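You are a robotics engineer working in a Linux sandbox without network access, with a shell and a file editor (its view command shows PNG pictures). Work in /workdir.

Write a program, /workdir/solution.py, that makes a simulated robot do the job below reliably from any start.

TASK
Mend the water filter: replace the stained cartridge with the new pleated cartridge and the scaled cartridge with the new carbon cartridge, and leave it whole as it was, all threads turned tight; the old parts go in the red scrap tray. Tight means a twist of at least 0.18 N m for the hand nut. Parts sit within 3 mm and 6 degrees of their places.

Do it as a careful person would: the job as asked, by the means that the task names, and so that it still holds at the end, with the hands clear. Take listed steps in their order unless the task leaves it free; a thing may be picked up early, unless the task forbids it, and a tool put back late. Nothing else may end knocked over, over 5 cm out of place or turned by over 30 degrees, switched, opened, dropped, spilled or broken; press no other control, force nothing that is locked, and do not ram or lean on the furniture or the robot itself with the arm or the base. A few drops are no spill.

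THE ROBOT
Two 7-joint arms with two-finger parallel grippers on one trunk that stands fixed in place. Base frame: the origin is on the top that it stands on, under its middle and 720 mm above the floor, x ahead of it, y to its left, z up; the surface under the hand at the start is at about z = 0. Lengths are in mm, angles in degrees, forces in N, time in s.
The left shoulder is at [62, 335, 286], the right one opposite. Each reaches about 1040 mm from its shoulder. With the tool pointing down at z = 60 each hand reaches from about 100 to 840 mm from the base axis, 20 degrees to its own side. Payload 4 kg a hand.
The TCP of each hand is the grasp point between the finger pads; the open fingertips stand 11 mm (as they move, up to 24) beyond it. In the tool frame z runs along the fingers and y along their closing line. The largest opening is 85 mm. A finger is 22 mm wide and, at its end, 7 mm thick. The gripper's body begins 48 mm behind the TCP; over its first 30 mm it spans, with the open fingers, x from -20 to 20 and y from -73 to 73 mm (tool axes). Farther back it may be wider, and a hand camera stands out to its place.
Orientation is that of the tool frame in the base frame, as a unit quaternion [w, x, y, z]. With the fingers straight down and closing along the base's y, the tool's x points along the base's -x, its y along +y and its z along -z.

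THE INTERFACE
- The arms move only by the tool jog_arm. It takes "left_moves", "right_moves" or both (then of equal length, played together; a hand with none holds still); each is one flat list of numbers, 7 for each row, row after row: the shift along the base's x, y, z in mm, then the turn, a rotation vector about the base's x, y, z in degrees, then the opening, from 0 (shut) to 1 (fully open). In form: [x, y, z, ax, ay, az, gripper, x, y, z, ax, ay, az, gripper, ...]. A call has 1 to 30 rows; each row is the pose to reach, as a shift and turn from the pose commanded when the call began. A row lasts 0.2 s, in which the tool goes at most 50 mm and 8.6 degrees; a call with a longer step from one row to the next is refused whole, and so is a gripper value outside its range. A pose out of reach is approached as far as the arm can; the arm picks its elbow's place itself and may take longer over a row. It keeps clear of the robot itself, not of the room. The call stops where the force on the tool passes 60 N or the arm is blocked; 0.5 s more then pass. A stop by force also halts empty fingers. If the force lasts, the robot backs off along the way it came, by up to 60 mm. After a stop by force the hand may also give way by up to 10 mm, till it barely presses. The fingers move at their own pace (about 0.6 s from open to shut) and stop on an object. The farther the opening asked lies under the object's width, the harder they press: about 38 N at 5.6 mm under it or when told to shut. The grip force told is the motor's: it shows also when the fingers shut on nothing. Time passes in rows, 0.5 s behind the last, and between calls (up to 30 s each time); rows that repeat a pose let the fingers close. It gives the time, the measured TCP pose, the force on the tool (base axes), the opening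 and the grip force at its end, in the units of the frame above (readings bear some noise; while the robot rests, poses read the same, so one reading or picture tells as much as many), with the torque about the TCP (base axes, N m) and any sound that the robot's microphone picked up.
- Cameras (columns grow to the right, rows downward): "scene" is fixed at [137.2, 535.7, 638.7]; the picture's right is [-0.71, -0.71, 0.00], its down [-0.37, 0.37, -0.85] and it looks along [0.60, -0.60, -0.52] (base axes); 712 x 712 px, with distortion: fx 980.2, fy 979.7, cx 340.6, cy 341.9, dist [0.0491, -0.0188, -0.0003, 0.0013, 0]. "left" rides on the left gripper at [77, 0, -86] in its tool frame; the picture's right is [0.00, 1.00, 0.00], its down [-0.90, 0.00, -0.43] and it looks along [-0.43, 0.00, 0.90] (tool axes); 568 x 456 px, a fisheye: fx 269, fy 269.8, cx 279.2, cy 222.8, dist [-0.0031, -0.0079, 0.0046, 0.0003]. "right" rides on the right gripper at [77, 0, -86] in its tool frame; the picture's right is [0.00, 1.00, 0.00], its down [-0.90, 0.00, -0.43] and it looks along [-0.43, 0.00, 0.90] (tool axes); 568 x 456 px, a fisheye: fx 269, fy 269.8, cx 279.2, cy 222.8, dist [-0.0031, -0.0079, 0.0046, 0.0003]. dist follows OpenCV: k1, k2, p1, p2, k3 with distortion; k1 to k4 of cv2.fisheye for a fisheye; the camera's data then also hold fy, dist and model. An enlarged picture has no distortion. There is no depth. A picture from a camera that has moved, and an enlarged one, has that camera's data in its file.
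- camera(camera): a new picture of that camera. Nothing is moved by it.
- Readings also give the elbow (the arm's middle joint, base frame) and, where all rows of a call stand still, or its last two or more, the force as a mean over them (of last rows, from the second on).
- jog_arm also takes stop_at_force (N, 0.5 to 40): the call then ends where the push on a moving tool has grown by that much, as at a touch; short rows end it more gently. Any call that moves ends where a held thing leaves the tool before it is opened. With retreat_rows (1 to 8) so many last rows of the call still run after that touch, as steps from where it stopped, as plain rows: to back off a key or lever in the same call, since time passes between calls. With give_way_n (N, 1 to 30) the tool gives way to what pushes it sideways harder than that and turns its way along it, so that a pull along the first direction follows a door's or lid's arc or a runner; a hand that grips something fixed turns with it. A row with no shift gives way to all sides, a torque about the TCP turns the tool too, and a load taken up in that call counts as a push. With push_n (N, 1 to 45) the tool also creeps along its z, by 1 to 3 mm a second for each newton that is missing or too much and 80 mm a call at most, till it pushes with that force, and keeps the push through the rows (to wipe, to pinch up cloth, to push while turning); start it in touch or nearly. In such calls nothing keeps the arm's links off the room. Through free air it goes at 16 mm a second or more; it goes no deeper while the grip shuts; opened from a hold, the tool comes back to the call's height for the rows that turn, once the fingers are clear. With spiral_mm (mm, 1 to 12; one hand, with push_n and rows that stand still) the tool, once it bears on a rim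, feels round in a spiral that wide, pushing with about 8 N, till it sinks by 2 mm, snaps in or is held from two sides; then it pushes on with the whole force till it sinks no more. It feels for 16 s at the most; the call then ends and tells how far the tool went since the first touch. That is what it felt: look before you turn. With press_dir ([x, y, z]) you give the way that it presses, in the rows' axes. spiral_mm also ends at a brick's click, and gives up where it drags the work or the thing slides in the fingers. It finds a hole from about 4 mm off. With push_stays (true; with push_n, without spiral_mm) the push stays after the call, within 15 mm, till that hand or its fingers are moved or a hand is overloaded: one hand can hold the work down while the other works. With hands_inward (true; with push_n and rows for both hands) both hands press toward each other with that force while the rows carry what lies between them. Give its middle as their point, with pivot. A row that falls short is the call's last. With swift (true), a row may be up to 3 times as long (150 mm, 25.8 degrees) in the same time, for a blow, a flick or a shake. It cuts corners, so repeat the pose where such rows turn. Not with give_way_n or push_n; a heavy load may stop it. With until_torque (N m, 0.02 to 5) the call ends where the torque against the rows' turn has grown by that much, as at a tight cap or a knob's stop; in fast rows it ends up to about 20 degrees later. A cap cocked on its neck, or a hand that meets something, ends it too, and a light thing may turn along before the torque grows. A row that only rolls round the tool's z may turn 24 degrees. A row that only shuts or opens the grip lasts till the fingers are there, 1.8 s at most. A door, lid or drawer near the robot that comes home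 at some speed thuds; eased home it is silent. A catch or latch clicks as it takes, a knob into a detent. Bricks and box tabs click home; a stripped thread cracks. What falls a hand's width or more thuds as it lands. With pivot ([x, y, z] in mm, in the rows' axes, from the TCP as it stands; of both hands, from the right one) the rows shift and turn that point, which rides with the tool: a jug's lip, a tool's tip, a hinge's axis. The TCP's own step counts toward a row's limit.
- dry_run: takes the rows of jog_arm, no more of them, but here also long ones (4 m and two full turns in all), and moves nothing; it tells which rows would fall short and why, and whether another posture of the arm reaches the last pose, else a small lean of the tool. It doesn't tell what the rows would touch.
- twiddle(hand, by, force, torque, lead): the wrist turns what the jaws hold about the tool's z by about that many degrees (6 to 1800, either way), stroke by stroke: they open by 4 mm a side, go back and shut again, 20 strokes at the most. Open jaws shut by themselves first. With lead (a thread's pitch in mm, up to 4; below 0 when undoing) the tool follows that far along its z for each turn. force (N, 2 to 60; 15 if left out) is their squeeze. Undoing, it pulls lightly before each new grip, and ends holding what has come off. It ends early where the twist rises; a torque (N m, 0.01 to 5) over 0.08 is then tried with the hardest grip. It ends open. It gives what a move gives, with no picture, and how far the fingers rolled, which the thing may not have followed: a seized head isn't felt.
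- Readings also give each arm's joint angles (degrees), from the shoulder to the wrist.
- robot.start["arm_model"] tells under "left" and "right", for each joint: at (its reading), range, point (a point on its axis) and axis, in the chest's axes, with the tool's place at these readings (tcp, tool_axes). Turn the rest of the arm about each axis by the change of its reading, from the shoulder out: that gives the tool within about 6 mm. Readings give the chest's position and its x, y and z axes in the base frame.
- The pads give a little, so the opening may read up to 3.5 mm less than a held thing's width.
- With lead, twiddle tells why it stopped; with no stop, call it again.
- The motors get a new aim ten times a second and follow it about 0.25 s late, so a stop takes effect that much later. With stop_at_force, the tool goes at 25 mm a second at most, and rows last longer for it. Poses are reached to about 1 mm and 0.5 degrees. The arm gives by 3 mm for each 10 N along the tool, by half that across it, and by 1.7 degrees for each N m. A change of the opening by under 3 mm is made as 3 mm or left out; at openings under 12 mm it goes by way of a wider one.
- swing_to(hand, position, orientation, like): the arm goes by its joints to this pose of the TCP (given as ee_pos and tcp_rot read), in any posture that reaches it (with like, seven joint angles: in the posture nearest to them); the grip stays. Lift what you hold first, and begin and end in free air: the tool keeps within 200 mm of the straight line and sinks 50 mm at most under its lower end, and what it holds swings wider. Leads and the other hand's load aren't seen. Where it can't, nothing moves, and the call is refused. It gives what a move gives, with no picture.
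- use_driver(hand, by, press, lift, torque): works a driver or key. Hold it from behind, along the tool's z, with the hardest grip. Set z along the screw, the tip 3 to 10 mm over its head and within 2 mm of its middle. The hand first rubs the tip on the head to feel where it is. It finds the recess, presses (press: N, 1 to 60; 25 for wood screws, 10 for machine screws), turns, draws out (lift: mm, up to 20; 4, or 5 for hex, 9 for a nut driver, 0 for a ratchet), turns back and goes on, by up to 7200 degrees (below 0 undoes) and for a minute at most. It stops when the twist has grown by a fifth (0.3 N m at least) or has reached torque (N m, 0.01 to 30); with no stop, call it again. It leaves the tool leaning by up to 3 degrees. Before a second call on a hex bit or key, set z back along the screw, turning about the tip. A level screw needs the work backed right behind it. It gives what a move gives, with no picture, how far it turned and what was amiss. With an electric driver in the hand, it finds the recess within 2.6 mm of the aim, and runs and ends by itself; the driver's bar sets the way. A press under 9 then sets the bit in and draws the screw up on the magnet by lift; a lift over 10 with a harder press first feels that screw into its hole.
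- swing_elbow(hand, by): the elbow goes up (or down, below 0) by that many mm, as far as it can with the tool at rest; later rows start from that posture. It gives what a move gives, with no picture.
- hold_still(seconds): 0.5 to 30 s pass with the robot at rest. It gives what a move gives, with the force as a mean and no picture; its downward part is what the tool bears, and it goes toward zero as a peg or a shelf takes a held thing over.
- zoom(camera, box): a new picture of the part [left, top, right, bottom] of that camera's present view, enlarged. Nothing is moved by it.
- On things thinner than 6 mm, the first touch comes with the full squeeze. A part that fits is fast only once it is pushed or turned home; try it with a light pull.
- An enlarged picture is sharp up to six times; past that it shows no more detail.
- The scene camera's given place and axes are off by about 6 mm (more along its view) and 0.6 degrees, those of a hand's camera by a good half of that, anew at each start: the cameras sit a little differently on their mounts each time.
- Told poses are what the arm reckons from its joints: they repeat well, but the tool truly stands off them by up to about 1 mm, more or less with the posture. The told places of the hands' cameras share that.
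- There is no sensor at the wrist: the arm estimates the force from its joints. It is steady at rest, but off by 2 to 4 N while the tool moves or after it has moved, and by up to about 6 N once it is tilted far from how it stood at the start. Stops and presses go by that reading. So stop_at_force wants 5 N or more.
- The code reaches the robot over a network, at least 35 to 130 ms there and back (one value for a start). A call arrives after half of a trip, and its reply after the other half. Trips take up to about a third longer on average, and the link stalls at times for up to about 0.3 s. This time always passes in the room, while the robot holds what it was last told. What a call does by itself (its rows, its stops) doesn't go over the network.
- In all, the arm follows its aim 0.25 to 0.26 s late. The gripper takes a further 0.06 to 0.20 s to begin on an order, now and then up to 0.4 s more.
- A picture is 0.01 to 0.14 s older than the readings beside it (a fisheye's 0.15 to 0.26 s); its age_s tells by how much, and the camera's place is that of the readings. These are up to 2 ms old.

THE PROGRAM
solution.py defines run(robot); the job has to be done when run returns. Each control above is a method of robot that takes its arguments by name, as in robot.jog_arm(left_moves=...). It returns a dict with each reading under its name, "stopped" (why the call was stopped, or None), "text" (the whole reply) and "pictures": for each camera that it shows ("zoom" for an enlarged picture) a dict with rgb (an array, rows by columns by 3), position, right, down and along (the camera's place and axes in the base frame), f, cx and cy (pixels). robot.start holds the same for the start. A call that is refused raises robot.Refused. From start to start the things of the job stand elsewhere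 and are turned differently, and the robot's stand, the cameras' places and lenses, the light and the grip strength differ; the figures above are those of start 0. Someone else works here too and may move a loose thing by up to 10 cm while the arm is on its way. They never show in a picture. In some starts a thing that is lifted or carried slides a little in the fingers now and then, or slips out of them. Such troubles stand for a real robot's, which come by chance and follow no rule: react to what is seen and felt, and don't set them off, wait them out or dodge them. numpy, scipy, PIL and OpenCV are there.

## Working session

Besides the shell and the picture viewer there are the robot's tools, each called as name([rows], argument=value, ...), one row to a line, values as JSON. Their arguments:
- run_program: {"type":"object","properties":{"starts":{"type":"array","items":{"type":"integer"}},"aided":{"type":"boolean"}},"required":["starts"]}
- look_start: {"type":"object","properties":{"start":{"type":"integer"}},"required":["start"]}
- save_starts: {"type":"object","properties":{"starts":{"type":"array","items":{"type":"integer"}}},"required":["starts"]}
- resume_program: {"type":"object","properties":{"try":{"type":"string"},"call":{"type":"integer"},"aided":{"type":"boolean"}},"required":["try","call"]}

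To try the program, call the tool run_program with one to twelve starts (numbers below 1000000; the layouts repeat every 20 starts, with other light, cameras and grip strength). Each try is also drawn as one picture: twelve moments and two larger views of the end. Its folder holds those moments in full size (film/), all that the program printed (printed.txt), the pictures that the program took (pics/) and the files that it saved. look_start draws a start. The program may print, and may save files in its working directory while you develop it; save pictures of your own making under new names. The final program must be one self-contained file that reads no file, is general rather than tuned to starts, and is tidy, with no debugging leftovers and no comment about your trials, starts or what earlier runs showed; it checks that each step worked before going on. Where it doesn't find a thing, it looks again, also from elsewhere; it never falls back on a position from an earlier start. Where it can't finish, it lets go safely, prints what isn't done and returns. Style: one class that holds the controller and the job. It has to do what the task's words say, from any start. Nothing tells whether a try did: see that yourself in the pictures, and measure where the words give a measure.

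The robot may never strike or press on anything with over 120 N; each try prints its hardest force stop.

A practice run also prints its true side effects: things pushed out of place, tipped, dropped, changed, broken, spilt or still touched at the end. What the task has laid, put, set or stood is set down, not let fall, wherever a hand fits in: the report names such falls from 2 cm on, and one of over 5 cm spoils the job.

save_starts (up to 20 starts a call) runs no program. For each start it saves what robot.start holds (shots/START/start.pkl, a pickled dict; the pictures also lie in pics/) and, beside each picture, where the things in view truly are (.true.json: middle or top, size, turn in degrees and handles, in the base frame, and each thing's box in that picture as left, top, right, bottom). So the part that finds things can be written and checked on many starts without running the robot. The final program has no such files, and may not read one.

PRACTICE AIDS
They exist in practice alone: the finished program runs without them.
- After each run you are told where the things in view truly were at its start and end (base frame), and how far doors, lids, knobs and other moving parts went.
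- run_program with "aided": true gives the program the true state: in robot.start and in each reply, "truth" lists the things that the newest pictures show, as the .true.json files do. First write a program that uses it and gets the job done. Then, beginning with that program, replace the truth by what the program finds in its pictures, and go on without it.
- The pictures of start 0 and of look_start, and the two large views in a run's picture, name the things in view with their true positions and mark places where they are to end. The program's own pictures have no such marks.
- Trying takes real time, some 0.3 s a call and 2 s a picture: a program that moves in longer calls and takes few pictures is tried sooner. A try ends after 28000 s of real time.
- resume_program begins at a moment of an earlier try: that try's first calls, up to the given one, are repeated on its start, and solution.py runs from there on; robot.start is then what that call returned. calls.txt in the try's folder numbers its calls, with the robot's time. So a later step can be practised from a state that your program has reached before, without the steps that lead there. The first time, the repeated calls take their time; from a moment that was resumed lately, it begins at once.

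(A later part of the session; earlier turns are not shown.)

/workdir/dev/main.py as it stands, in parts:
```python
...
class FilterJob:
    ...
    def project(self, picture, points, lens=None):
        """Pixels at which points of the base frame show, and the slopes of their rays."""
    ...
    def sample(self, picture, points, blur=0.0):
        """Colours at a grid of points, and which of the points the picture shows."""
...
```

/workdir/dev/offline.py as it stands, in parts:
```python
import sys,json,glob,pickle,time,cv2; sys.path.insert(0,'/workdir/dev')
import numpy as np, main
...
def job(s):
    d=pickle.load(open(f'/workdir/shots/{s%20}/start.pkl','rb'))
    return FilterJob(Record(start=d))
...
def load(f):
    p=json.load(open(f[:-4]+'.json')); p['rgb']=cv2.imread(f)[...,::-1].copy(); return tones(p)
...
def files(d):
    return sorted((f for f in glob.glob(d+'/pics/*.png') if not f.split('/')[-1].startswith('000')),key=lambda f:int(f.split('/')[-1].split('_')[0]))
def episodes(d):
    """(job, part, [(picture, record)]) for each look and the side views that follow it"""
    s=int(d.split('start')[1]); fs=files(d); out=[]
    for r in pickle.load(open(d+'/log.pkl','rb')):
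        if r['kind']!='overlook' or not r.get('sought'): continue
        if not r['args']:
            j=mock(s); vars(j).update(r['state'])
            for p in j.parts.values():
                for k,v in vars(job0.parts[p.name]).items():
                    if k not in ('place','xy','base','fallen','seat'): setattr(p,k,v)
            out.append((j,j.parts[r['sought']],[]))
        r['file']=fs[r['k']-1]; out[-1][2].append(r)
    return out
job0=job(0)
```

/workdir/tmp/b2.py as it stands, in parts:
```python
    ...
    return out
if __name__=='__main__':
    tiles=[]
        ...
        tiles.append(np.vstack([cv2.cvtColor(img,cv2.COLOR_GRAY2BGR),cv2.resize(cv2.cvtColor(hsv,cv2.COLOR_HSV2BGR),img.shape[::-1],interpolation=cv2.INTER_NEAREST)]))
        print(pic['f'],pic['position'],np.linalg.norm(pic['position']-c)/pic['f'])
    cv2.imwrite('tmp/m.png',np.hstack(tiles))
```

run_program(starts=[40,42,44,45,46,47,48,49,50,51,55,56], aided=true)

```text
start 40: the program ran to its end; ended at 715 s after 257 calls; force stops 0; side effects: none; picture: runs/025_start40/film.png
truly, at the start (base frame, mm): new pleated cartridge middle [500.0, 25.0, 32.0], turned -177.0 degrees; new carbon cartridge middle [431.0, 6.0, 32.0], turned 45.0 degrees; filter bowl middle [640.0, 15.0, 85.0], turned -180.0 degrees; sealing collar middle [640.0, 15.0, 142.0], turned 180.0 degrees; hand nut middle [640.0, 15.0, 160.0], turned -180.0 degrees; stained cartridge middle [640.0, 15.0, 62.0], turned -180.0 degrees; scaled cartridge middle [640.0, 15.0, 109.0], turned -180.0 degrees; red scrap tray top [830.0, 15.0, 12.0], turned -180.0 degrees; water filter leaflet middle [655.0, -328.0, 133.0], turned 180.0 degrees
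truly, at the end (base frame, mm): new pleated cartridge middle [500.0, 26.0, 32.0], turned -177.0 degrees; new carbon cartridge middle [431.0, 6.0, 32.0], turned 44.0 degrees; filter bowl middle [540.0, -15.0, 45.0], turned 122.0 degrees; sealing collar middle [542.0, 100.0, 16.0], turned 153.0 degrees; hand nut middle [466.0, -85.0, 18.0], turned 165.0 degrees; stained cartridge middle [641.0, 14.0, 62.0], turned -180.0 degrees; scaled cartridge middle [641.0, 14.0, 109.0], turned -180.0 degrees; red scrap tray top [830.0, 15.0, 12.0], turned 180.0 degrees; water filter foot middle [640.0, 15.0, 90.0], turned -180.0 degrees; blue work board middle [640.0, -35.0, 4.0], turned -180.0 degrees; water filter leaflet middle [655.0, -328.0, 133.0], turned 180.0 degrees
BOWL 137 [451.  96.] [452.  97.  63.] 0 [0. 0. 1.]
  mishap the filter bowl is not where it was
BOWL 151 [452.  97.] [384.  99.  36.] 90 [1. 0. 0.]
BOWL 177 [437.  96.] [439.  99.  63.] 0 [0. 0. 1.]
DROP 190 [602.  31.] 0.8
HEARD 192 : thud None [602.  31. 279.] None
BOWL 205 [602.  30.] [508. 347.  28.] 90 [-0.88 -0.47 -0.  ]
BOWL 230 [346.  97.] [344.  94.  63.] 0 [0. 0. 1.]
DROP 240 [455.  64.] 0.38
HEARD 242 : thud None [456.  64. 279.] None
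BOWL 255 [456.  64.] [540. -15.  45.] 100 [-0.75 -0.63 -0.17]
EXC 255 RuntimeError('there is no clear way to bring the filter bowl to the board')
calls 257 clock 714.4 real 836 twists [-0.03] presses []

start 42: the program ran to its end; ended at 902 s after 350 calls; force stops 0; side effects: wf bowl was dropped, not set down; picture: runs/025_start42/film.png
truly, at the start (base frame, mm): new pleated cartridge middle [401.0, -42.0, 32.0], turned 95.0 degrees; new carbon cartridge middle [337.0, -24.0, 32.0], turned -149.0 degrees; filter bowl middle [640.0, 15.0, 85.0], turned -180.0 degrees; sealing collar middle [640.0, 15.0, 142.0], turned 180.0 degrees; hand nut middle [640.0, 15.0, 160.0], turned -180.0 degrees; stained cartridge middle [640.0, 15.0, 62.0], turned -180.0 degrees; scaled cartridge middle [640.0, 15.0, 109.0], turned 180.0 degrees; red scrap tray top [830.0, 15.0, 12.0], turned -180.0 degrees; water filter leaflet middle [640.0, -327.0, 133.0], turned 180.0 degrees; blue work board middle [640.0, -35.0, 4.0], turned -180.0 degrees; water filter foot middle [640.0, 15.0, 90.0], turned -180.0 degrees
truly, at the end (base frame, mm): new pleated cartridge middle [401.0, -42.0, 32.0], turned 95.0 degrees; new carbon cartridge middle [337.0, -24.0, 32.0], turned -149.0 degrees; filter bowl middle [436.0, 76.0, 63.0], turned -106.0 degrees; sealing collar middle [555.0, 119.0, 16.0], turned -156.0 degrees; hand nut middle [482.0, -99.0, 18.0], turned -166.0 degrees; stained cartridge middle [640.0, 15.0, 62.0], turned -178.0 degrees; scaled cartridge middle [640.0, 15.0, 109.0], turned 179.0 degrees; red scrap tray top [830.0, 15.0, 12.0], turned -180.0 degrees; water filter foot middle [641.0, 15.0, 90.0], turned -180.0 degrees; blue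 work board middle [640.0, -35.0, 4.0], turned -180.0 degrees
HEARD 137 : thud filter bowl [527.  51. 279.] T[535.0, 69.0] z[1.0, 71.0] tilt90 yaw-82.0
Trying again: the filter bowl has slipped out of the fingers.
BOWL 147 [527.  51.] [536.  60.  36.] 90 [-0.99 -0.14  0.  ]
BOWL 172 [421.  96.] [420.  93.  63.] 0 [0. 0. 1.]
DROP 181 [500.  64.] 0.35
HEARD 183 : thud None [500.  63. 279.] None
BOWL 196 [500.  63.] [503. 190.  32.] 94 [ 0.07  1.   -0.07]
BOWL 222 [421.  96.] [422.  92.  63.] 0 [0. 0. 1.]
DROP 232 [441.  84.] 0.09
HEARD 234 : thud None [442.  84. 279.] None
BOWL 245 [442.  84.] [409. 183.  32.] 95 [-0.31  0.95 -0.09]
BOWL 270 [421.  96.] [422.  92.  63.] 0 [0. 0. 1.]
DROP 285 [523.  56.] 0.46
HEARD 287 : thud None [523.  56. 279.] None
BOWL 298 [524.  56.] [554. -40.  36.] 90 [ 0.31 -0.95 -0.  ]
BOWL 325 [422.  96.] [428.  95.  36.] 90 [-0.31 -0.95 -0.  ]
BOWL 350 [436.  81.] [436.  76.  63.] 0 [0. 0. 1.]
calls 350 clock 902.1 real 998 twists [-0.02] presses []

start 44: the program ran to its end; ended at 723 s after 264 calls; force stops 0; side effects: none; picture: runs/025_start44/film.png
truly, at the start (base frame, mm): new pleated cartridge middle [354.0, -46.0, 32.0], turned 103.0 degrees; new carbon cartridge middle [420.0, 25.0, 32.0], turned 177.0 degrees; filter bowl middle [640.0, 15.0, 85.0], turned 180.0 degrees; sealing collar middle [640.0, 15.0, 142.0], turned 180.0 degrees; hand nut middle [640.0, 15.0, 160.0], turned -180.0 degrees; stained cartridge middle [640.0, 15.0, 62.0], turned -180.0 degrees; scaled cartridge middle [640.0, 15.0, 109.0], turned -180.0 degrees; red scrap tray top [830.0, 15.0, 12.0], turned -180.0 degrees; water filter leaflet middle [640.0, -327.0, 133.0], turned 180.0 degrees; blue work board middle [640.0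, -35.0, 4.0], turned -180.0 degrees; water filter foot middle [640.0, 15.0, 90.0], turned -180.0 degrees
truly, at the end (base frame, mm): new pleated cartridge middle [354.0, -46.0, 31.0], turned 103.0 degrees; new carbon cartridge middle [420.0, 25.0, 31.0], turned 177.0 degrees; filter bowl middle [511.0, 84.0, 63.0], turned 165.0 degrees; sealing collar middle [422.0, -115.0, 15.0], turned 128.0 degrees; hand nut middle [473.0, -72.0, 18.0], turned 146.0 degrees; stained cartridge middle [640.0, 15.0, 61.0], turned -180.0 degrees; scaled cartridge middle [640.0, 15.0, 108.0], turned -180.0 degrees; red scrap tray top [830.0, 15.0, 12.0], turned -180.0 degrees; water filter foot middle [640.0, 15.0, 90.0], turned -180.0 degrees; blue work board middle [640.0, -35.0, 4.0], turned -180.0 degrees; red scrap tray middle [830.0, 15.0, 23.0], turned -180.0 degrees
BOWL 132 [496.  81.] [496.  81.  63.] 0 [0. 0. 1.]
DROP 144 [530.  67.] 0.23
HEARD 146 : thud None [530.  66. 279.] None
BOWL 157 [530.  66.] [537. -38.  36.] 90 [-0. -1. -0.]
BOWL 187 [497.  97.] [491.  97.  36.] 90 [0. 1. 0.]
BOWL 213 [511.  81.] [514.  85.  63.] 180 [ 0. -0. -1.]
BOWL 239 [497.  96.] [483.  65.  36.] 90 [ 0.21  0.98 -0.  ]
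BOWL 262 [511.  81.] [511.  84.  63.] 180 [ 0.  0. -1.]
EXC 262 RuntimeError('too many calls')
calls 264 clock 722.1 real 833 twists [-0.05] presses []

start 45: the program ran to its end; ended at 881 s after 361 calls; force stops 0; side effects: wf bowl was dropped, not set down; picture: runs/025_start45/film.png
truly, at the start (base frame, mm): new pleated cartridge middle [293.0, -90.0, 32.0], turned -37.0 degrees; new carbon cartridge middle [276.0, -264.0, 32.0], turned -117.0 degrees; filter bowl middle [285.0, 40.0, 85.0], turned -90.0 degrees; sealing collar middle [285.0, 40.0, 142.0], turned -90.0 degrees; hand nut middle [285.0, 40.0, 160.0], turned -90.0 degrees; stained cartridge middle [285.0, 40.0, 62.0], turned -90.0 degrees; scaled cartridge middle [285.0, 40.0, 109.0], turned -90.0 degrees; red scrap tray top [285.0, 230.0, 12.0], turned -90.0 degrees; red scrap tray middle [285.0, 230.0, 23.0], turned -90.0 degrees; water filter foot middle [285.0, 40.0, 90.0], turned -90.0 degrees; blue work board middle [335.0, 40.0, 4.0], turned -90.0 degrees
truly, at the end (base frame, mm): new pleated cartridge middle [292.0, -93.0, 31.0], turned -29.0 degrees; new carbon cartridge middle [276.0, -264.0, 32.0], turned -117.0 degrees; filter bowl middle [60.0, -65.0, 28.0], turned 137.0 degrees; sealing collar middle [421.0, 125.0, 16.0], turned -83.0 degrees; hand nut middle [405.0, -70.0, 18.0], turned -63.0 degrees; stained cartridge middle [285.0, 41.0, 61.0], turned -89.0 degrees; scaled cartridge middle [285.0, 41.0, 108.0], turned -89.0 degrees; red scrap tray top [285.0, 230.0, 12.0], turned -90.0 degrees; water filter foot middle [285.0, 40.0, 90.0], turned -90.0 degrees; blue work board middle [335.0, 40.0, 4.0], turned -90.0 degrees; red scrap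 tray middle [285.0, 230.0, 23.0], turned -90.0 degrees
BOWL 137 [ 211. -174.] [ 212. -172.   63.] 0 [0. 0. 1.]
DROP 148 [258. -38.] 0.64
HEARD 150 : thud None [259. -38. 279.] None
BOWL 161 [259. -38.] [ 192. -104.   36.] 90 [-0.31 -0.95 -0.  ]
Trying again: the filter bowl has slipped out of the fingers.
BOWL 186 [ 211. -178.] [ 206. -175.   63.] 0 [0. 0. 1.]
DROP 198 [276.  14.] 0.88
BOWL 211 [276.  14.] [240. -31.  48.] 105 [-0.51 -0.82 -0.26]
BOWL 239 [ 211. -174.] [ 207. -174.   63.] 0 [0. 0. 1.]
DROP 248 [238. -86.] 0.42
HEARD 250 : thud None [239. -87. 279.] None
BOWL 263 [239. -87.] [ 60. -65.  28.] 90 [-0.67 -0.74  0.  ]
Trying again: the arm fell short.
BOWL 280 [ 60. -65.] [ 60. -65.  28.] 90 [-0.67 -0.74 -0.  ]
Trying again: the arm fell short.
BOWL 295 [ 60. -65.] [ 60. -65.  28.] 90 [-0.67 -0.74 -0.  ]
Trying again: the arm fell short.
BOWL 310 [ 60. -65.] [ 60. -65.  28.] 90 [-0.67 -0.74 -0.  ]
Trying again: the arm fell short.
BOWL 326 [ 60. -65.] [ 60. -65.  28.] 90 [-0.67 -0.74  0.  ]
Trying again: the arm fell short.
BOWL 342 [ 60. -65.] [ 60. -65.  28.] 90 [-0.67 -0.74 -0.  ]
Trying again: the arm fell short.
BOWL 359 [ 60. -65.] [ 60. -65.  28.] 90 [-0.67 -0.74 -0.  ]
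EXC 359 RuntimeError('too many calls')
calls 361 clock 880.8 real 954 twists [-0.02] presses []

start 46: the program ran to its end; ended at 914 s after 327 calls; force stops 0; side effects: wf bowl was dropped, not set down; picture: runs/025_start46/film.png
truly, at the start (base frame, mm): new pleated cartridge middle [500.0, 25.0, 32.0], turned -177.0 degrees; new carbon cartridge middle [403.0, -20.0, 32.0], turned 164.0 degrees; filter bowl middle [640.0, 15.0, 85.0], turned -180.0 degrees; sealing collar middle [640.0, 15.0, 142.0], turned 180.0 degrees; hand nut middle [640.0, 15.0, 160.0], turned -180.0 degrees; stained cartridge middle [640.0, 15.0, 62.0], turned -180.0 degrees; scaled cartridge middle [640.0, 15.0, 109.0], turned -180.0 degrees; red scrap tray top [830.0, 15.0, 12.0], turned -180.0 degrees; water filter foot middle [640.0, 15.0, 90.0], turned -180.0 degrees
truly, at the end (base frame, mm): new pleated cartridge middle [503.0, 24.0, 32.0], turned -179.0 degrees; new carbon cartridge middle [403.0, -20.0, 31.0], turned 164.0 degrees; filter bowl middle [343.0, 77.0, 63.0], turned 48.0 degrees; sealing collar middle [529.0, 79.0, 16.0], turned -149.0 degrees; hand nut middle [435.0, -114.0, 18.0], turned 168.0 degrees; stained cartridge middle [639.0, 15.0, 61.0], turned -180.0 degrees; scaled cartridge middle [639.0, 15.0, 108.0], turned -180.0 degrees; red scrap tray top [830.0, 15.0, 12.0], turned -180.0 degrees; water filter foot middle [640.0, 15.0, 90.0], turned -180.0 degrees; blue work board middle [640.0, -35.0, 4.0], turned -180.0 degrees
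BOWL 140 [406.  81.] [407.  81.  63.] 0 [0. 0. 1.]
DROP 153 [532.  45.] 0.54
HEARD 155 : thud None [533.  44. 280.] None
BOWL 168 [533.  45.] [727. 138.  36.] 91 [ 0.14 -0.99  0.02]
BOWL 192 [346.  81.] [346.  81.  36.] 90 [ 0.47  0.88 -0.  ]
BOWL 217 [360.  81.] [360.  77.  63.] 0 [0. 0. 1.]
  mishap the filter bowl is not where it was
BOWL 231 [360.  77.] [334.  26.  63.] 0 [0. 0. 1.]
DROP 241 [355.  25.] 0.07
HEARD 243 : thud None [354.  25. 279.] None
BOWL 254 [355.  25.] [326. -55.  36.] 90 [-0.34 -0.94  0.  ]
BOWL 277 [346.  81.] [344.  78.  63.] 0 [0. 0. 1.]
DROP 289 [491.  46.] 0.5
HEARD 291 : thud None [491.  46. 279.] None
BOWL 302 [491.  46.] [458.  87.  36.] 90 [-0.69  0.72 -0.  ]
BOWL 327 [346.  81.] [343.  77.  63.] 0 [0. 0. 1.]
calls 327 clock 913.8 real 988 twists [-0.02] presses []

start 47: the program ran to its end; ended at 478 s after 160 calls; force stops 0; side effects: none; picture: runs/025_start47/film.png
truly, at the start (base frame, mm): new pleated cartridge middle [500.0, 25.0, 32.0], turned -177.0 degrees; new carbon cartridge middle [411.0, -17.0, 32.0], turned 11.0 degrees; filter bowl middle [640.0, 15.0, 85.0], turned -180.0 degrees; sealing collar middle [640.0, 15.0, 142.0], turned 180.0 degrees; hand nut middle [640.0, 15.0, 160.0], turned -180.0 degrees; stained cartridge middle [640.0, 15.0, 62.0], turned -180.0 degrees; scaled cartridge middle [640.0, 15.0, 109.0], turned -180.0 degrees; red scrap tray top [830.0, 15.0, 12.0], turned -180.0 degrees; water filter foot middle [640.0, 15.0, 90.0], turned -180.0 degrees
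truly, at the end (base frame, mm): new pleated cartridge middle [455.0, -11.0, 29.0], turned -12.0 degrees; new carbon cartridge middle [411.0, -17.0, 32.0], turned 11.0 degrees; filter bowl middle [532.0, -5.0, 36.0], turned 167.0 degrees; sealing collar middle [542.0, 96.0, 16.0], turned 160.0 degrees; hand nut middle [451.0, -99.0, 18.0], turned 168.0 degrees; stained cartridge middle [640.0, 15.0, 62.0], turned -180.0 degrees; scaled cartridge middle [640.0, 15.0, 109.0], turned -180.0 degrees; red scrap tray top [830.0, 15.0, 12.0], turned -180.0 degrees; water filter foot middle [640.0, 15.0, 90.0], turned -180.0 degrees; blue work board middle [640.0, -35.0, 4.0], turned -180.0 degrees; water filter leaflet middle [640.0, -327.0, 133.0], turned 180.0 degrees
BOWL 136 [421.  81.] [423.  82.  63.] 0 [0. 0. 1.]
DROP 145 [534.  46.] 0.51
HEARD 147 : thud None [534.  47. 279.] None
BOWL 158 [534.  47.] [532.  -5.  36.] 90 [0.24 0.97 0.  ]
EXC 158 RuntimeError('there is no clear way to bring the filter bowl to the board')
calls 160 clock 477.7 real 592 twists [-0.03] presses []

start 48: the program ran to its end; ended at 473 s after 170 calls; force stops 0; side effects: wf bowl on the floor; picture: runs/025_start48/film.png
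truly, at the start (base frame, mm): new pleated cartridge middle [499.0, 9.0, 32.0], turned 162.0 degrees; new carbon cartridge middle [419.0, -33.0, 32.0], turned 22.0 degrees; filter bowl middle [640.0, 15.0, 85.0], turned -180.0 degrees; sealing collar middle [640.0, 15.0, 142.0], turned 180.0 degrees; hand nut middle [640.0, 15.0, 160.0], turned -180.0 degrees; stained cartridge middle [640.0, 15.0, 62.0], turned -180.0 degrees; scaled cartridge middle [640.0, 15.0, 109.0], turned 180.0 degrees; red scrap tray top [830.0, 15.0, 12.0], turned -180.0 degrees; water filter leaflet middle [640.0, -327.0, 133.0], turned 180.0 degrees
truly, at the end (base frame, mm): new pleated cartridge middle [499.0, 9.0, 31.0], turned 162.0 degrees; new carbon cartridge middle [419.0, -33.0, 31.0], turned 22.0 degrees; sealing collar middle [437.0, -115.0, 15.0], turned -173.0 degrees; hand nut middle [528.0, 98.0, 18.0], turned -179.0 degrees; stained cartridge middle [639.0, 15.0, 62.0], turned -180.0 degrees; scaled cartridge middle [640.0, 15.0, 109.0], turned -180.0 degrees; red scrap tray top [830.0, 15.0, 12.0], turned -180.0 degrees; water filter foot middle [640.0, 15.0, 90.0], turned -180.0 degrees; blue work board middle [640.0, -35.0, 4.0], turned -180.0 degrees
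BOWL 147 [421.  81.] [422.  81.  63.] 0 [0. 0. 1.]
DROP 159 [561.  39.] 0.64
HEARD 161 : thud None [561.  38. 279.] None
HEARD 163 : thud, thud, thud None [561.  39. 279.] None
EXC 168 RuntimeError("gone {'name': 'filter bowl', 'centre': [1097.0, 672.0, -692.0], 'size': [56.0, 55.0, 109.0], 'yaw': -44.0, 'tilt': 90, 'foot_top_z': [-726.0, -657.0], 'n': 168}")
calls 170 clock 472.5 real 588 twists [-0.03] presses []

start 49: the program ran to its end; ended at 721 s after 259 calls; force stops 0; side effects: none; picture: runs/025_start49/film.png
truly, at the start (base frame, mm): new pleated cartridge middle [309.0, -113.0, 32.0], turned -47.0 degrees; new carbon cartridge middle [298.0, -216.0, 32.0], turned 161.0 degrees; filter bowl middle [285.0, 40.0, 85.0], turned -90.0 degrees; sealing collar middle [285.0, 40.0, 142.0], turned -90.0 degrees; hand nut middle [285.0, 40.0, 160.0], turned -90.0 degrees; stained cartridge middle [285.0, 40.0, 62.0], turned -90.0 degrees; scaled cartridge middle [285.0, 40.0, 109.0], turned -90.0 degrees; red scrap tray top [285.0, 230.0, 12.0], turned -90.0 degrees; water filter leaflet middle [627.0, 40.0, 133.0], turned -90.0 degrees; red scrap tray middle [285.0, 230.0, 23.0], turned -90.0 degrees; water filter foot middle [285.0, 40.0, 90.0], turned -90.0 degrees; blue work board middle [335.0, 40.0, 4.0], turned -90.0 degrees
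truly, at the end (base frame, mm): new pleated cartridge middle [314.0, -118.0, 32.0], turned -52.0 degrees; new carbon cartridge middle [298.0, -216.0, 32.0], turned 161.0 degrees; filter bowl middle [216.0, -144.0, 63.0], turned 170.0 degrees; sealing collar middle [406.0, -70.0, 16.0], turned -87.0 degrees; hand nut middle [408.0, 141.0, 18.0], turned -58.0 degrees; stained cartridge middle [285.0, 40.0, 62.0], turned -90.0 degrees; scaled cartridge middle [285.0, 40.0, 109.0], turned -90.0 degrees; red scrap tray top [285.0, 230.0, 12.0], turned -90.0 degrees; water filter foot middle [286.0, 40.0, 90.0], turned -90.0 degrees; blue work board middle [335.0, 40.0, 4.0], turned -90.0 degrees; water filter leaflet middle [627.0, 40.0, 133.0], turned -90.0 degrees
BOWL 135 [ 211. -159.] [ 211. -159.   63.] 0 [0. 0. 1.]
DROP 147 [258. -32.] 0.63
HEARD 149 : thud None [258. -33. 278.] None
BOWL 160 [258. -32.] [ 258. -107.   36.] 90 [-0.21 -0.98 -0.  ]
HEARD 173 : thud filter bowl [211. -99. 184.] T[283.0, -74.0] z[7.0, 66.0] tilt90 yaw-55.0
Trying again: the filter bowl has slipped out of the fingers.
BOWL 184 [211. -99.] [284. -77.  36.] 90 [-0.94 -0.34  0.  ]
BOWL 207 [226. -99.] [ 222. -101.   63.] 180 [ 0.  0. -1.]
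BOWL 232 [ 211. -114.] [ 181. -129.   36.] 91 [0.83 0.56 0.02]
BOWL 257 [ 210. -144.] [ 216. -144.   63.] 180 [ 0.  0. -1.]
EXC 257 RuntimeError('too many calls')
calls 259 clock 720.0 real 833 twists [-0.03] presses []

start 50: the program ran to its end; ended at 653 s after 255 calls; force stops 0; side effects: none; picture: runs/025_start50/film.png
truly, at the start (base frame, mm): new pleated cartridge middle [271.0, -235.0, 32.0], turned 83.0 degrees; new carbon cartridge middle [354.0, -183.0, 32.0], turned 105.0 degrees; filter bowl middle [285.0, 40.0, 85.0], turned -90.0 degrees; sealing collar middle [285.0, 40.0, 142.0], turned -90.0 degrees; hand nut middle [285.0, 40.0, 160.0], turned -90.0 degrees; stained cartridge middle [285.0, 40.0, 62.0], turned -90.0 degrees; scaled cartridge middle [285.0, 40.0, 109.0], turned -90.0 degrees; red scrap tray top [285.0, 230.0, 12.0], turned -90.0 degrees; red scrap tray middle [285.0, 230.0, 23.0], turned -90.0 degrees; water filter leaflet middle [627.0, 40.0, 133.0], turned -90.0 degrees; water filter foot middle [285.0, 40.0, 90.0], turned -90.0 degrees; blue work board middle [335.0, 40.0, 4.0], turned -90.0 degrees
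truly, at the end (base frame, mm): new pleated cartridge middle [271.0, -235.0, 31.0], turned 83.0 degrees; new carbon cartridge middle [354.0, -183.0, 31.0], turned 105.0 degrees; filter bowl middle [98.0, -148.0, 55.0], turned 7.0 degrees; sealing collar middle [421.0, 125.0, 15.0], turned -51.0 degrees; hand nut middle [406.0, -70.0, 18.0], turned -64.0 degrees; stained cartridge middle [285.0, 40.0, 62.0], turned -90.0 degrees; scaled cartridge middle [285.0, 41.0, 109.0], turned -90.0 degrees; red scrap tray top [285.0, 230.0, 12.0], turned -90.0 degrees; water filter foot middle [285.0, 40.0, 90.0], turned -90.0 degrees; blue work board middle [335.0, 40.0, 4.0], turned -90.0 degrees; water filter leaflet middle [627.0, 40.0, 133.0], turned -90.0 degrees; red scrap tray middle [285.0, 230.0, 23.0], turned -90.0 degrees
BOWL 133 [ 211. -129.] [ 211. -130.   63.] 0 [0. 0. 1.]
DROP 142 [275.  19.] 0.87
BOWL 155 [276.  19.] [249. -37.  48.] 105 [-0.45 -0.85 -0.26]
BOWL 181 [ 226. -128.] [ 223. -130.   63.] 0 [0. 0. 1.]
DROP 192 [252. -48.] 0.48
HEARD 194 : thud None [252. -48. 279.] None
BOWL 207 [252. -48.] [  98. -148.   55.] 180 [-0. -0. -1.]
Trying again: swing_to was refused: it found no way there; nothing moved.
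Trying again: swing_to was refused: it found no way there; nothing moved.
Trying again: swing_to was refused: it found no way there; nothing moved.
Trying again: swing_to was refused: it found no way there; nothing moved.
Trying again: swing_to was refused: it found no way there; nothing moved.
Trying again: swing_to was refused: it found no way there; nothing moved.
Trying again: swing_to was refused: it found no way there; nothing moved.
Trying again: swing_to was refused: it found no way there; nothing moved.
EXC 253 RuntimeError(LookupError('swing_to was refused: it found no way there; nothing moved'))
calls 255 clock 653.2 real 764 twists [0.02] presses []

start 51: the program ran to its end; ended at 491 s after 170 calls; force stops 0; side effects: none; picture: runs/025_start51/film.png
truly, at the start (base frame, mm): new pleated cartridge middle [486.0, -6.0, 32.0], turned -99.0 degrees; new carbon cartridge middle [398.0, -30.0, 32.0], turned 57.0 degrees; filter bowl middle [640.0, 15.0, 85.0], turned -180.0 degrees; sealing collar middle [640.0, 15.0, 142.0], turned 180.0 degrees; hand nut middle [640.0, 15.0, 160.0], turned -180.0 degrees; stained cartridge middle [640.0, 15.0, 62.0], turned -180.0 degrees; scaled cartridge middle [640.0, 15.0, 109.0], turned 180.0 degrees; red scrap tray top [830.0, 15.0, 12.0], turned -180.0 degrees; water filter leaflet middle [624.0, -329.0, 133.0], turned 180.0 degrees; blue work board middle [640.0, -35.0, 4.0], turned -180.0 degrees; water filter foot middle [640.0, 15.0, 90.0], turned -180.0 degrees
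truly, at the end (base frame, mm): new pleated cartridge middle [486.0, -6.0, 32.0], turned -99.0 degrees; new carbon cartridge middle [398.0, -30.0, 32.0], turned 56.0 degrees; filter bowl middle [553.0, -28.0, 36.0], turned -154.0 degrees; sealing collar middle [526.0, 94.0, 16.0], turned -148.0 degrees; hand nut middle [436.0, -115.0, 18.0], turned 162.0 degrees; stained cartridge middle [641.0, 15.0, 62.0], turned -180.0 degrees; scaled cartridge middle [641.0, 15.0, 109.0], turned -180.0 degrees; red scrap tray top [830.0, 15.0, 12.0], turned -180.0 degrees; water filter foot middle [640.0, 15.0, 90.0], turned -180.0 degrees; blue work board middle [640.0, -35.0, 4.0], turned 180.0 degrees; water filter leaflet middle [624.0, -329.0, 133.0], turned 180.0 degrees; red scrap tray middle [830.0, 15.0, 23.0], turned -180.0 degrees
BOWL 141 [421.  81.] [420.  81.  63.] 0 [0. 0. 1.]
DROP 155 [524.  51.] 0.46
HEARD 157 : thud None [523.  51. 279.] None
BOWL 168 [524.  51.] [553. -28.  36.] 90 [ 0.44 -0.9   0.  ]
EXC 168 RuntimeError('there is no clear way to bring the filter bowl to the board')
calls 170 clock 490.5 real 613 twists [-0.03] presses []

start 55: the program ran to its end; ended at 456 s after 154 calls; force stops 0; side effects: wf bowl on the floor; picture: runs/025_start55/film.png
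truly, at the start (base frame, mm): new pleated cartridge middle [367.0, -192.0, 32.0], turned -170.0 degrees; new carbon cartridge middle [284.0, -96.0, 32.0], turned -123.0 degrees; filter bowl middle [285.0, 40.0, 85.0], turned -90.0 degrees; sealing collar middle [285.0, 40.0, 142.0], turned -90.0 degrees; hand nut middle [285.0, 40.0, 160.0], turned -90.0 degrees; stained cartridge middle [285.0, 40.0, 62.0], turned -90.0 degrees; scaled cartridge middle [285.0, 40.0, 109.0], turned -90.0 degrees; red scrap tray top [285.0, 230.0, 12.0], turned -90.0 degrees; red scrap tray middle [285.0, 230.0, 23.0], turned -90.0 degrees; water filter foot middle [285.0, 40.0, 90.0], turned -90.0 degrees; blue work board middle [335.0, 40.0, 4.0], turned -90.0 degrees; water filter leaflet middle [627.0, 40.0, 133.0], turned -90.0 degrees
truly, at the end (base frame, mm): new pleated cartridge middle [367.0, -192.0, 32.0], turned -170.0 degrees; new carbon cartridge middle [284.0, -96.0, 32.0], turned -123.0 degrees; sealing collar middle [420.0, 127.0, 16.0], turned -82.0 degrees; hand nut middle [406.0, -68.0, 18.0], turned -64.0 degrees; stained cartridge middle [285.0, 40.0, 62.0], turned -90.0 degrees; scaled cartridge middle [284.0, 40.0, 109.0], turned -90.0 degrees; red scrap tray top [285.0, 230.0, 12.0], turned -90.0 degrees; water filter foot middle [285.0, 40.0, 90.0], turned -90.0 degrees; blue work board middle [335.0, 40.0, 4.0], turned -90.0 degrees
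HEARD 79 : thud hand nut [406. -69. 126.] T[406.0, -68.0] z[8.0, 28.0] tilt0 yaw-64.0
Trying again: the hand nut has slipped out of the fingers.
OVERLOOK 129 swing_to was refused: it found no way there; nothing moved
BOWL 131 [ 227. -219.] [ 227. -218.   63.] 0 [0. 0. 1.]
DROP 143 [ 227. -214.] 0.02
HEARD 145 : thud None [ 227. -214.  279.] None
HEARD 147 : thud, thud None [ 227. -214.  279.] None
EXC 152 RuntimeError("gone {'name': 'filter bowl', 'centre': [636.0, -902.0, -692.0], 'size': [56.0, 55.0, 109.0], 'yaw': -3.0, 'tilt': 90, 'foot_top_z': [-721.0, -663.0], 'n': 152}")
calls 154 clock 455.3 real 568 twists [-0.03] presses []

start 56: the program ran to its end; ended at 490 s after 174 calls; force stops 0; side effects: none; picture: runs/025_start56/film.png
truly, at the start (base frame, mm): new pleated cartridge middle [275.0, -100.0, 32.0], turned -87.0 degrees; new carbon cartridge middle [273.0, -216.0, 32.0], turned 176.0 degrees; filter bowl middle [285.0, 40.0, 85.0], turned -90.0 degrees; sealing collar middle [285.0, 40.0, 142.0], turned -90.0 degrees; hand nut middle [285.0, 40.0, 160.0], turned -90.0 degrees; stained cartridge middle [285.0, 40.0, 62.0], turned -90.0 degrees; scaled cartridge middle [285.0, 40.0, 109.0], turned -90.0 degrees; red scrap tray top [285.0, 230.0, 12.0], turned -90.0 degrees; water filter foot middle [285.0, 40.0, 90.0], turned -90.0 degrees; blue work board middle [335.0, 40.0, 4.0], turned -90.0 degrees; red scrap tray middle [285.0, 230.0, 23.0], turned -90.0 degrees; water filter leaflet middle [627.0, 40.0, 133.0], turned -90.0 degrees
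truly, at the end (base frame, mm): new pleated cartridge middle [275.0, -100.0, 32.0], turned -87.0 degrees; new carbon cartridge middle [273.0, -216.0, 31.0], turned 176.0 degrees; filter bowl middle [196.0, 4.0, 36.0], turned -139.0 degrees; sealing collar middle [421.0, 126.0, 15.0], turned -52.0 degrees; hand nut middle [407.0, -70.0, 18.0], turned -64.0 degrees; stained cartridge middle [286.0, 39.0, 61.0], turned -90.0 degrees; scaled cartridge middle [286.0, 39.0, 108.0], turned -90.0 degrees; red scrap tray top [285.0, 230.0, 12.0], turned -90.0 degrees; water filter foot middle [285.0, 40.0, 90.0], turned -90.0 degrees; blue work board middle [335.0, 40.0, 4.0], turned -90.0 degrees; red scrap tray middle [285.0, 230.0, 23.0], turned -90.0 degrees; water filter leaflet middle [627.0, 40.0, 133.0], turned -90.0 degrees
Trying again: the rod is not where it was.
BOWL 150 [ 211. -159.] [ 209. -161.   63.] 0 [0. 0. 1.]
DROP 159 [251. -55.] 0.52
HEARD 161 : thud None [250. -56. 278.] None
BOWL 172 [251. -56.] [196.   4.  36.] 90 [ 0.69 -0.72 -0.  ]
EXC 172 RuntimeError('there is no clear way to bring the filter bowl to the board')
calls 174 clock 489.2 real 598 twists [-0.04] presses []
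```

```bash
cd /workdir && cat > dev/bowlset.py <<'EOF'
import sys,re,os; sys.path.insert(0,'/workdir/dev')
from offline import *
def build():
    out=[]
    for d in sorted(glob.glob('/workdir/runs/025_start*'))+['/workdir/runs/024_start43','/workdir/runs/023_start0','/workdir/runs/023_start5']:
        B={}
        for l in open(d+'/printed.txt'):
            if l.startswith('BOWL'):
                v=[float(x) for x in re.findall(r'-?[\d.]+',l)]; B[int(v[0])]=v
        fs=files(d); groups={}
        for r in pickle.load(open(d+'/log.pkl','rb')):
            if r['kind']!='overlook' or r.get('sought')!='filter bowl': continue
            t=r['T']['filter bowl']; key=(tuple(np.round(np.array(t['centre'])/3)),)
            r['file']=fs[r['k']-1]; assert 'zoom' in r['file'],(d,r['k'],r['file'])
            n=min([k for k in B if k>=r['n']],default=None)
            if B and n is None: continue
            groups.setdefault(n if B else key,[]).append(r)
        last=None
        for n,rs in groups.items():
            t=rs[-1]['T']['filter bowl']; c=np.array(t['centre'],float)
            if last is not None and np.linalg.norm(c-last)<2: continue
            last=c
            axis=np.array(B[n][-3:]) if B else {(246,-153):[-.83,-.55,0],(459,48):[0,-.777,.63],(186,-184):[-.81,-.59,0]}.get(tuple(c[:2].astype(int)),[0,0,1.])
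            out.append(dict(run=d.split('/')[-1],n=n if B else rs[0]['n'],centre=c,axis=np.array(axis,float),tilt=t['tilt'],state=rs[0]['state'],T=rs[-1]['T'],views=[dict(file=r['file'],centre=r['centre'],args=r['args']) for r in rs]))
    pickle.dump(out,open('/workdir/tmp/bowlset.pkl','wb')); return out
def cases():
    return pickle.load(open('/workdir/tmp/bowlset.pkl','rb'))
def setup(c):
    j=job(int(c['run'].split('start')[1])); vars(j).update(c['state'])
    for p in j.parts.values():
        for k,v in vars(job0.parts[p.name]).items():
            if k not in ('place','xy','base','fallen','seat'): setattr(p,k,v)
    return j,j.parts['filter bowl']
if __name__=='__main__':
    cs=build(); tiles=[]
    for i,c in enumerate(cs):
        print(i,c['run'][4:],c['n'],c['centre'],c['tilt'],len(c['views']),end=' | ')
        if 30<c['tilt']<150:
            j,p=setup(c); v=[v for v in c['views'] if not v['args'] and np.linalg.norm(v['centre']-c['centre'][:2])<130]
            if not v: continue
            pic=load(v[-1]['file']); px=j.project(pic,c['centre'])[0]; q=j.project(pic,c['centre']+70*c['axis'])[0]
            img=pic['rgb'][...,::-1].copy(); cv2.circle(img,tuple(int(x) for x in q),4,(0,0,255),-1)
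            t=cv2.getRectSubPix(img,(240,240),tuple(float(x) for x in px)); t=cv2.resize(t,(215,215)); cv2.putText(t,str(i),(3,15),0,0.6,(0,255,255),2); tiles.append(t)
    while len(tiles)%7: tiles.append(tiles[0]*0)
    cv2.imwrite('/workdir/tmp/m.png',np.vstack([np.hstack(tiles[i:i+7]) for i in range(0,len(tiles),7)]))
EOF
python3 dev/bowlset.py | sed 's/start//g; s/\. / /g; s/  */ /g' | cut -c1-3000; nproc
```

```text
0 40 137 [452 97 63.] 0 3 | 1 40 151 [384 99 36.] 90 3 | 2 40 177 [439 99 63.] 0 3 | 3 40 205 [508 347 28.] 90 4 | 4 40 230 [344 94 63.] 0 3 | 5 40 255 [540 -15 45.] 100 4 | 6 42 147 [536 60 36.] 90 3 | 7 42 172 [420 93 63.] 0 3 | 8 42 196 [503 190 32.] 94 4 | 9 42 222 [422 92 63.] 0 3 | 10 42 245 [409 183 32.] 95 3 | 11 42 270 [422 92 63.] 0 3 | 12 42 298 [554 -40 36.] 90 3 | 13 42 325 [428 95 36.] 90 3 | 14 42 350 [436 76 63.] 0 3 | 15 44 132 [496 81 63.] 0 3 | 16 44 157 [537 -38 36.] 90 3 | 17 44 187 [491 97 36.] 90 3 | 18 44 213 [514 85 63.] 180 3 | 19 44 239 [483 65 36.] 90 3 | 20 44 262 [511 84 63.] 180 3 | 21 45 137 [ 212 -172 63.] 0 3 | 22 45 161 [ 192 -104 36.] 90 3 | 23 45 186 [ 206 -175 63.] 0 3 | 24 45 211 [240 -31 48.] 105 3 | 25 45 239 [ 207 -174 63.] 0 3 | 26 45 263 [ 60 -65 28.] 90 4 | 27 46 140 [407 81 63.] 0 3 | 28 46 168 [727 138 36.] 91 4 | 29 46 192 [346 81 36.] 90 3 | 30 46 217 [360 77 63.] 0 3 | 31 46 231 [334 26 63.] 0 3 | 32 46 254 [326 -55 36.] 90 3 | 33 46 277 [344 78 63.] 0 3 | 34 46 302 [458 87 36.] 90 3 | 35 46 327 [343 77 63.] 0 3 | 36 47 136 [423 82 63.] 0 3 | 37 47 158 [532 -5 36.] 90 3 | 38 48 147 [422 81 63.] 0 3 | 39 49 135 [ 211 -159 63.] 0 3 | 40 49 160 [ 258 -107 36.] 90 3 | 41 49 184 [284 -77 36.] 90 3 | 42 49 207 [ 222 -101 63.] 180 3 | 43 49 232 [ 181 -129 36.] 91 3 | 44 49 257 [ 216 -144 63.] 180 3 | 45 50 133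 [ 211 -130 63.] 0 3 | 46 50 155 [249 -37 48.] 105 3 | 47 50 181 [ 223 -130 63.] 0 3 | 48 50 207 [ 98 -148 55.] 180 4 | 49 51 141 [420 81 63.] 0 3 | 50 51 168 [553 -28 36.] 90 3 | 51 55 131 [ 227 -218 63.] 0 2 | 52 56 150 [ 209 -161 63.] 0 3 | 53 56 172 [196 4 36.] 90 3 | 54 43 151 [ 246 -153 36.] 90 6 | 55 0 131 [452 81 63.] 0 3 | 56 0 153 [459 48 64.] 51 6 | 57 5 139 [ 212 -156 63.] 0 3 | 58 5 163 [ 186 -184 36.] 90 1 | 
2
```

View /workdir/tmp/m.png

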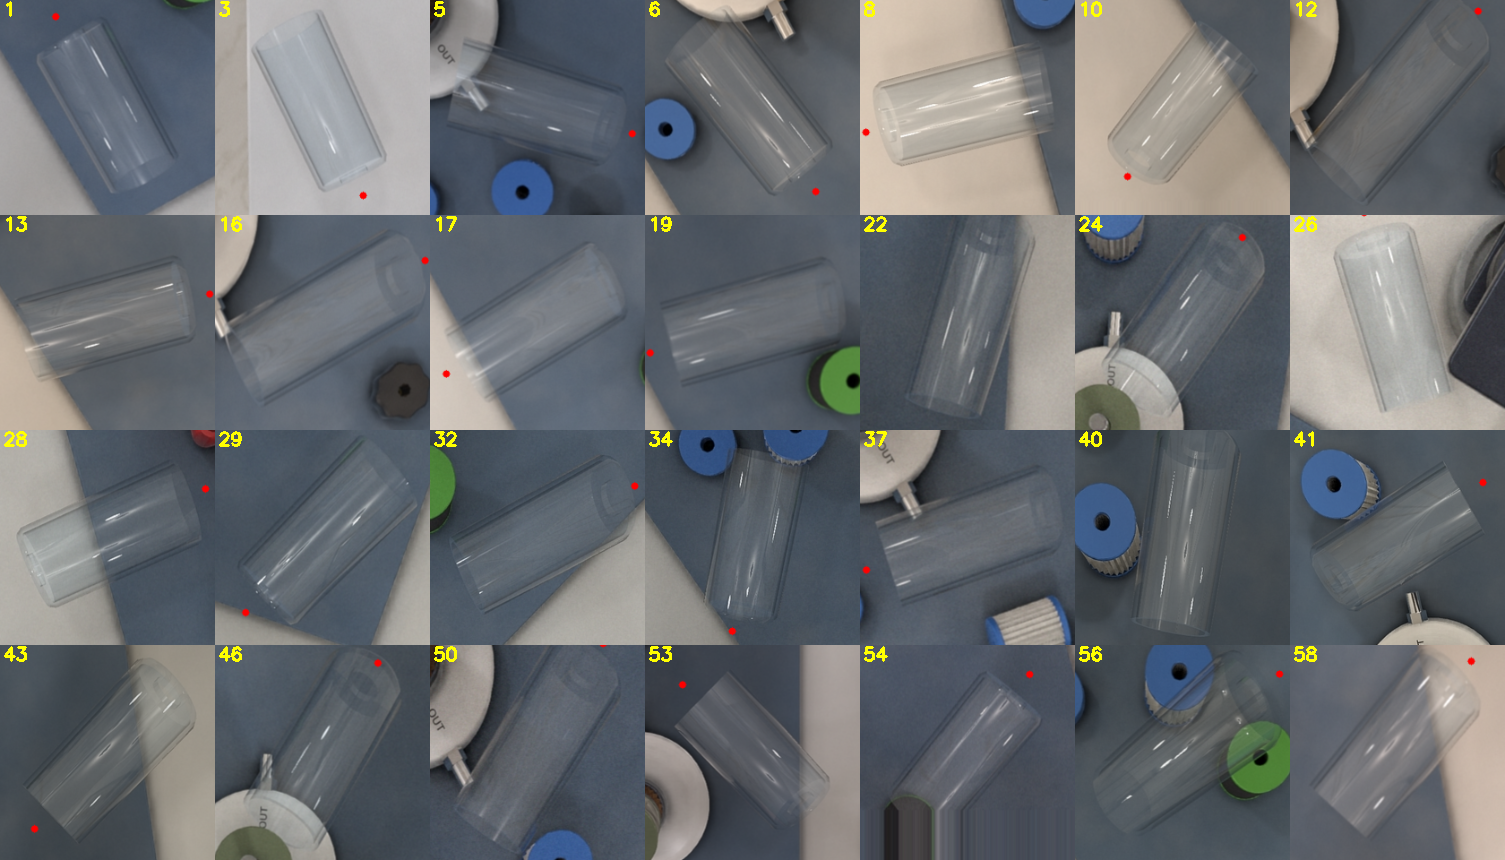

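```bash
cd /workdir && python3 - <<'EOF'
import sys; sys.path.insert(0,'/workdir/dev')
from bowlset import *
cs=cases()
for i in (17,19,28,37,41,43,53): cs[i]['axis']=-cs[i]['axis']
pickle.dump(cs,open('tmp/bowlset.pkl','wb'))
tiles=[]
for i in (13,17,41,8,19,43):
    c=cs[i]; j,p=setup(c); row=[]
    for v in c['views'][-3:]:
        pic=load(v['file']); a=c['axis']; s=np.array(pic['position'])-c['centre']; w=np.cross(a,s); w/=np.linalg.norm(w)
        u,t=np.meshgrid(np.arange(-80,80,.33),np.arange(-38,38,.33))
        tn=j.sample(pic,c['centre']+u[...,None]*a+t[...,None]*w)[0][...,2]
        tn=tn-cv2.GaussianBlur(tn,(0,0),12)
        img=cv2.cvtColor(np.clip(tn*700+128,0,255).astype(np.uint8),cv2.COLOR_GRAY2BGR)
        for x in (-54.5,54.5):
            for y in (-28,28): cv2.circle(img,(int((x+80)/.33),int((y+38)/.33)),2,(0,0,255),-1)
        cv2.putText(img,'%d %.0f'%(i,np.degrees(np.arcsin(s@a/np.linalg.norm(s)))),(3,15),0,0.5,(0,255,255),1); row.append(img)
    tiles.append(np.hstack(row))
cv2.imwrite('tmp/m.png',np.vstack(tiles[:5]))
EOF
```

```text
(no output)
```

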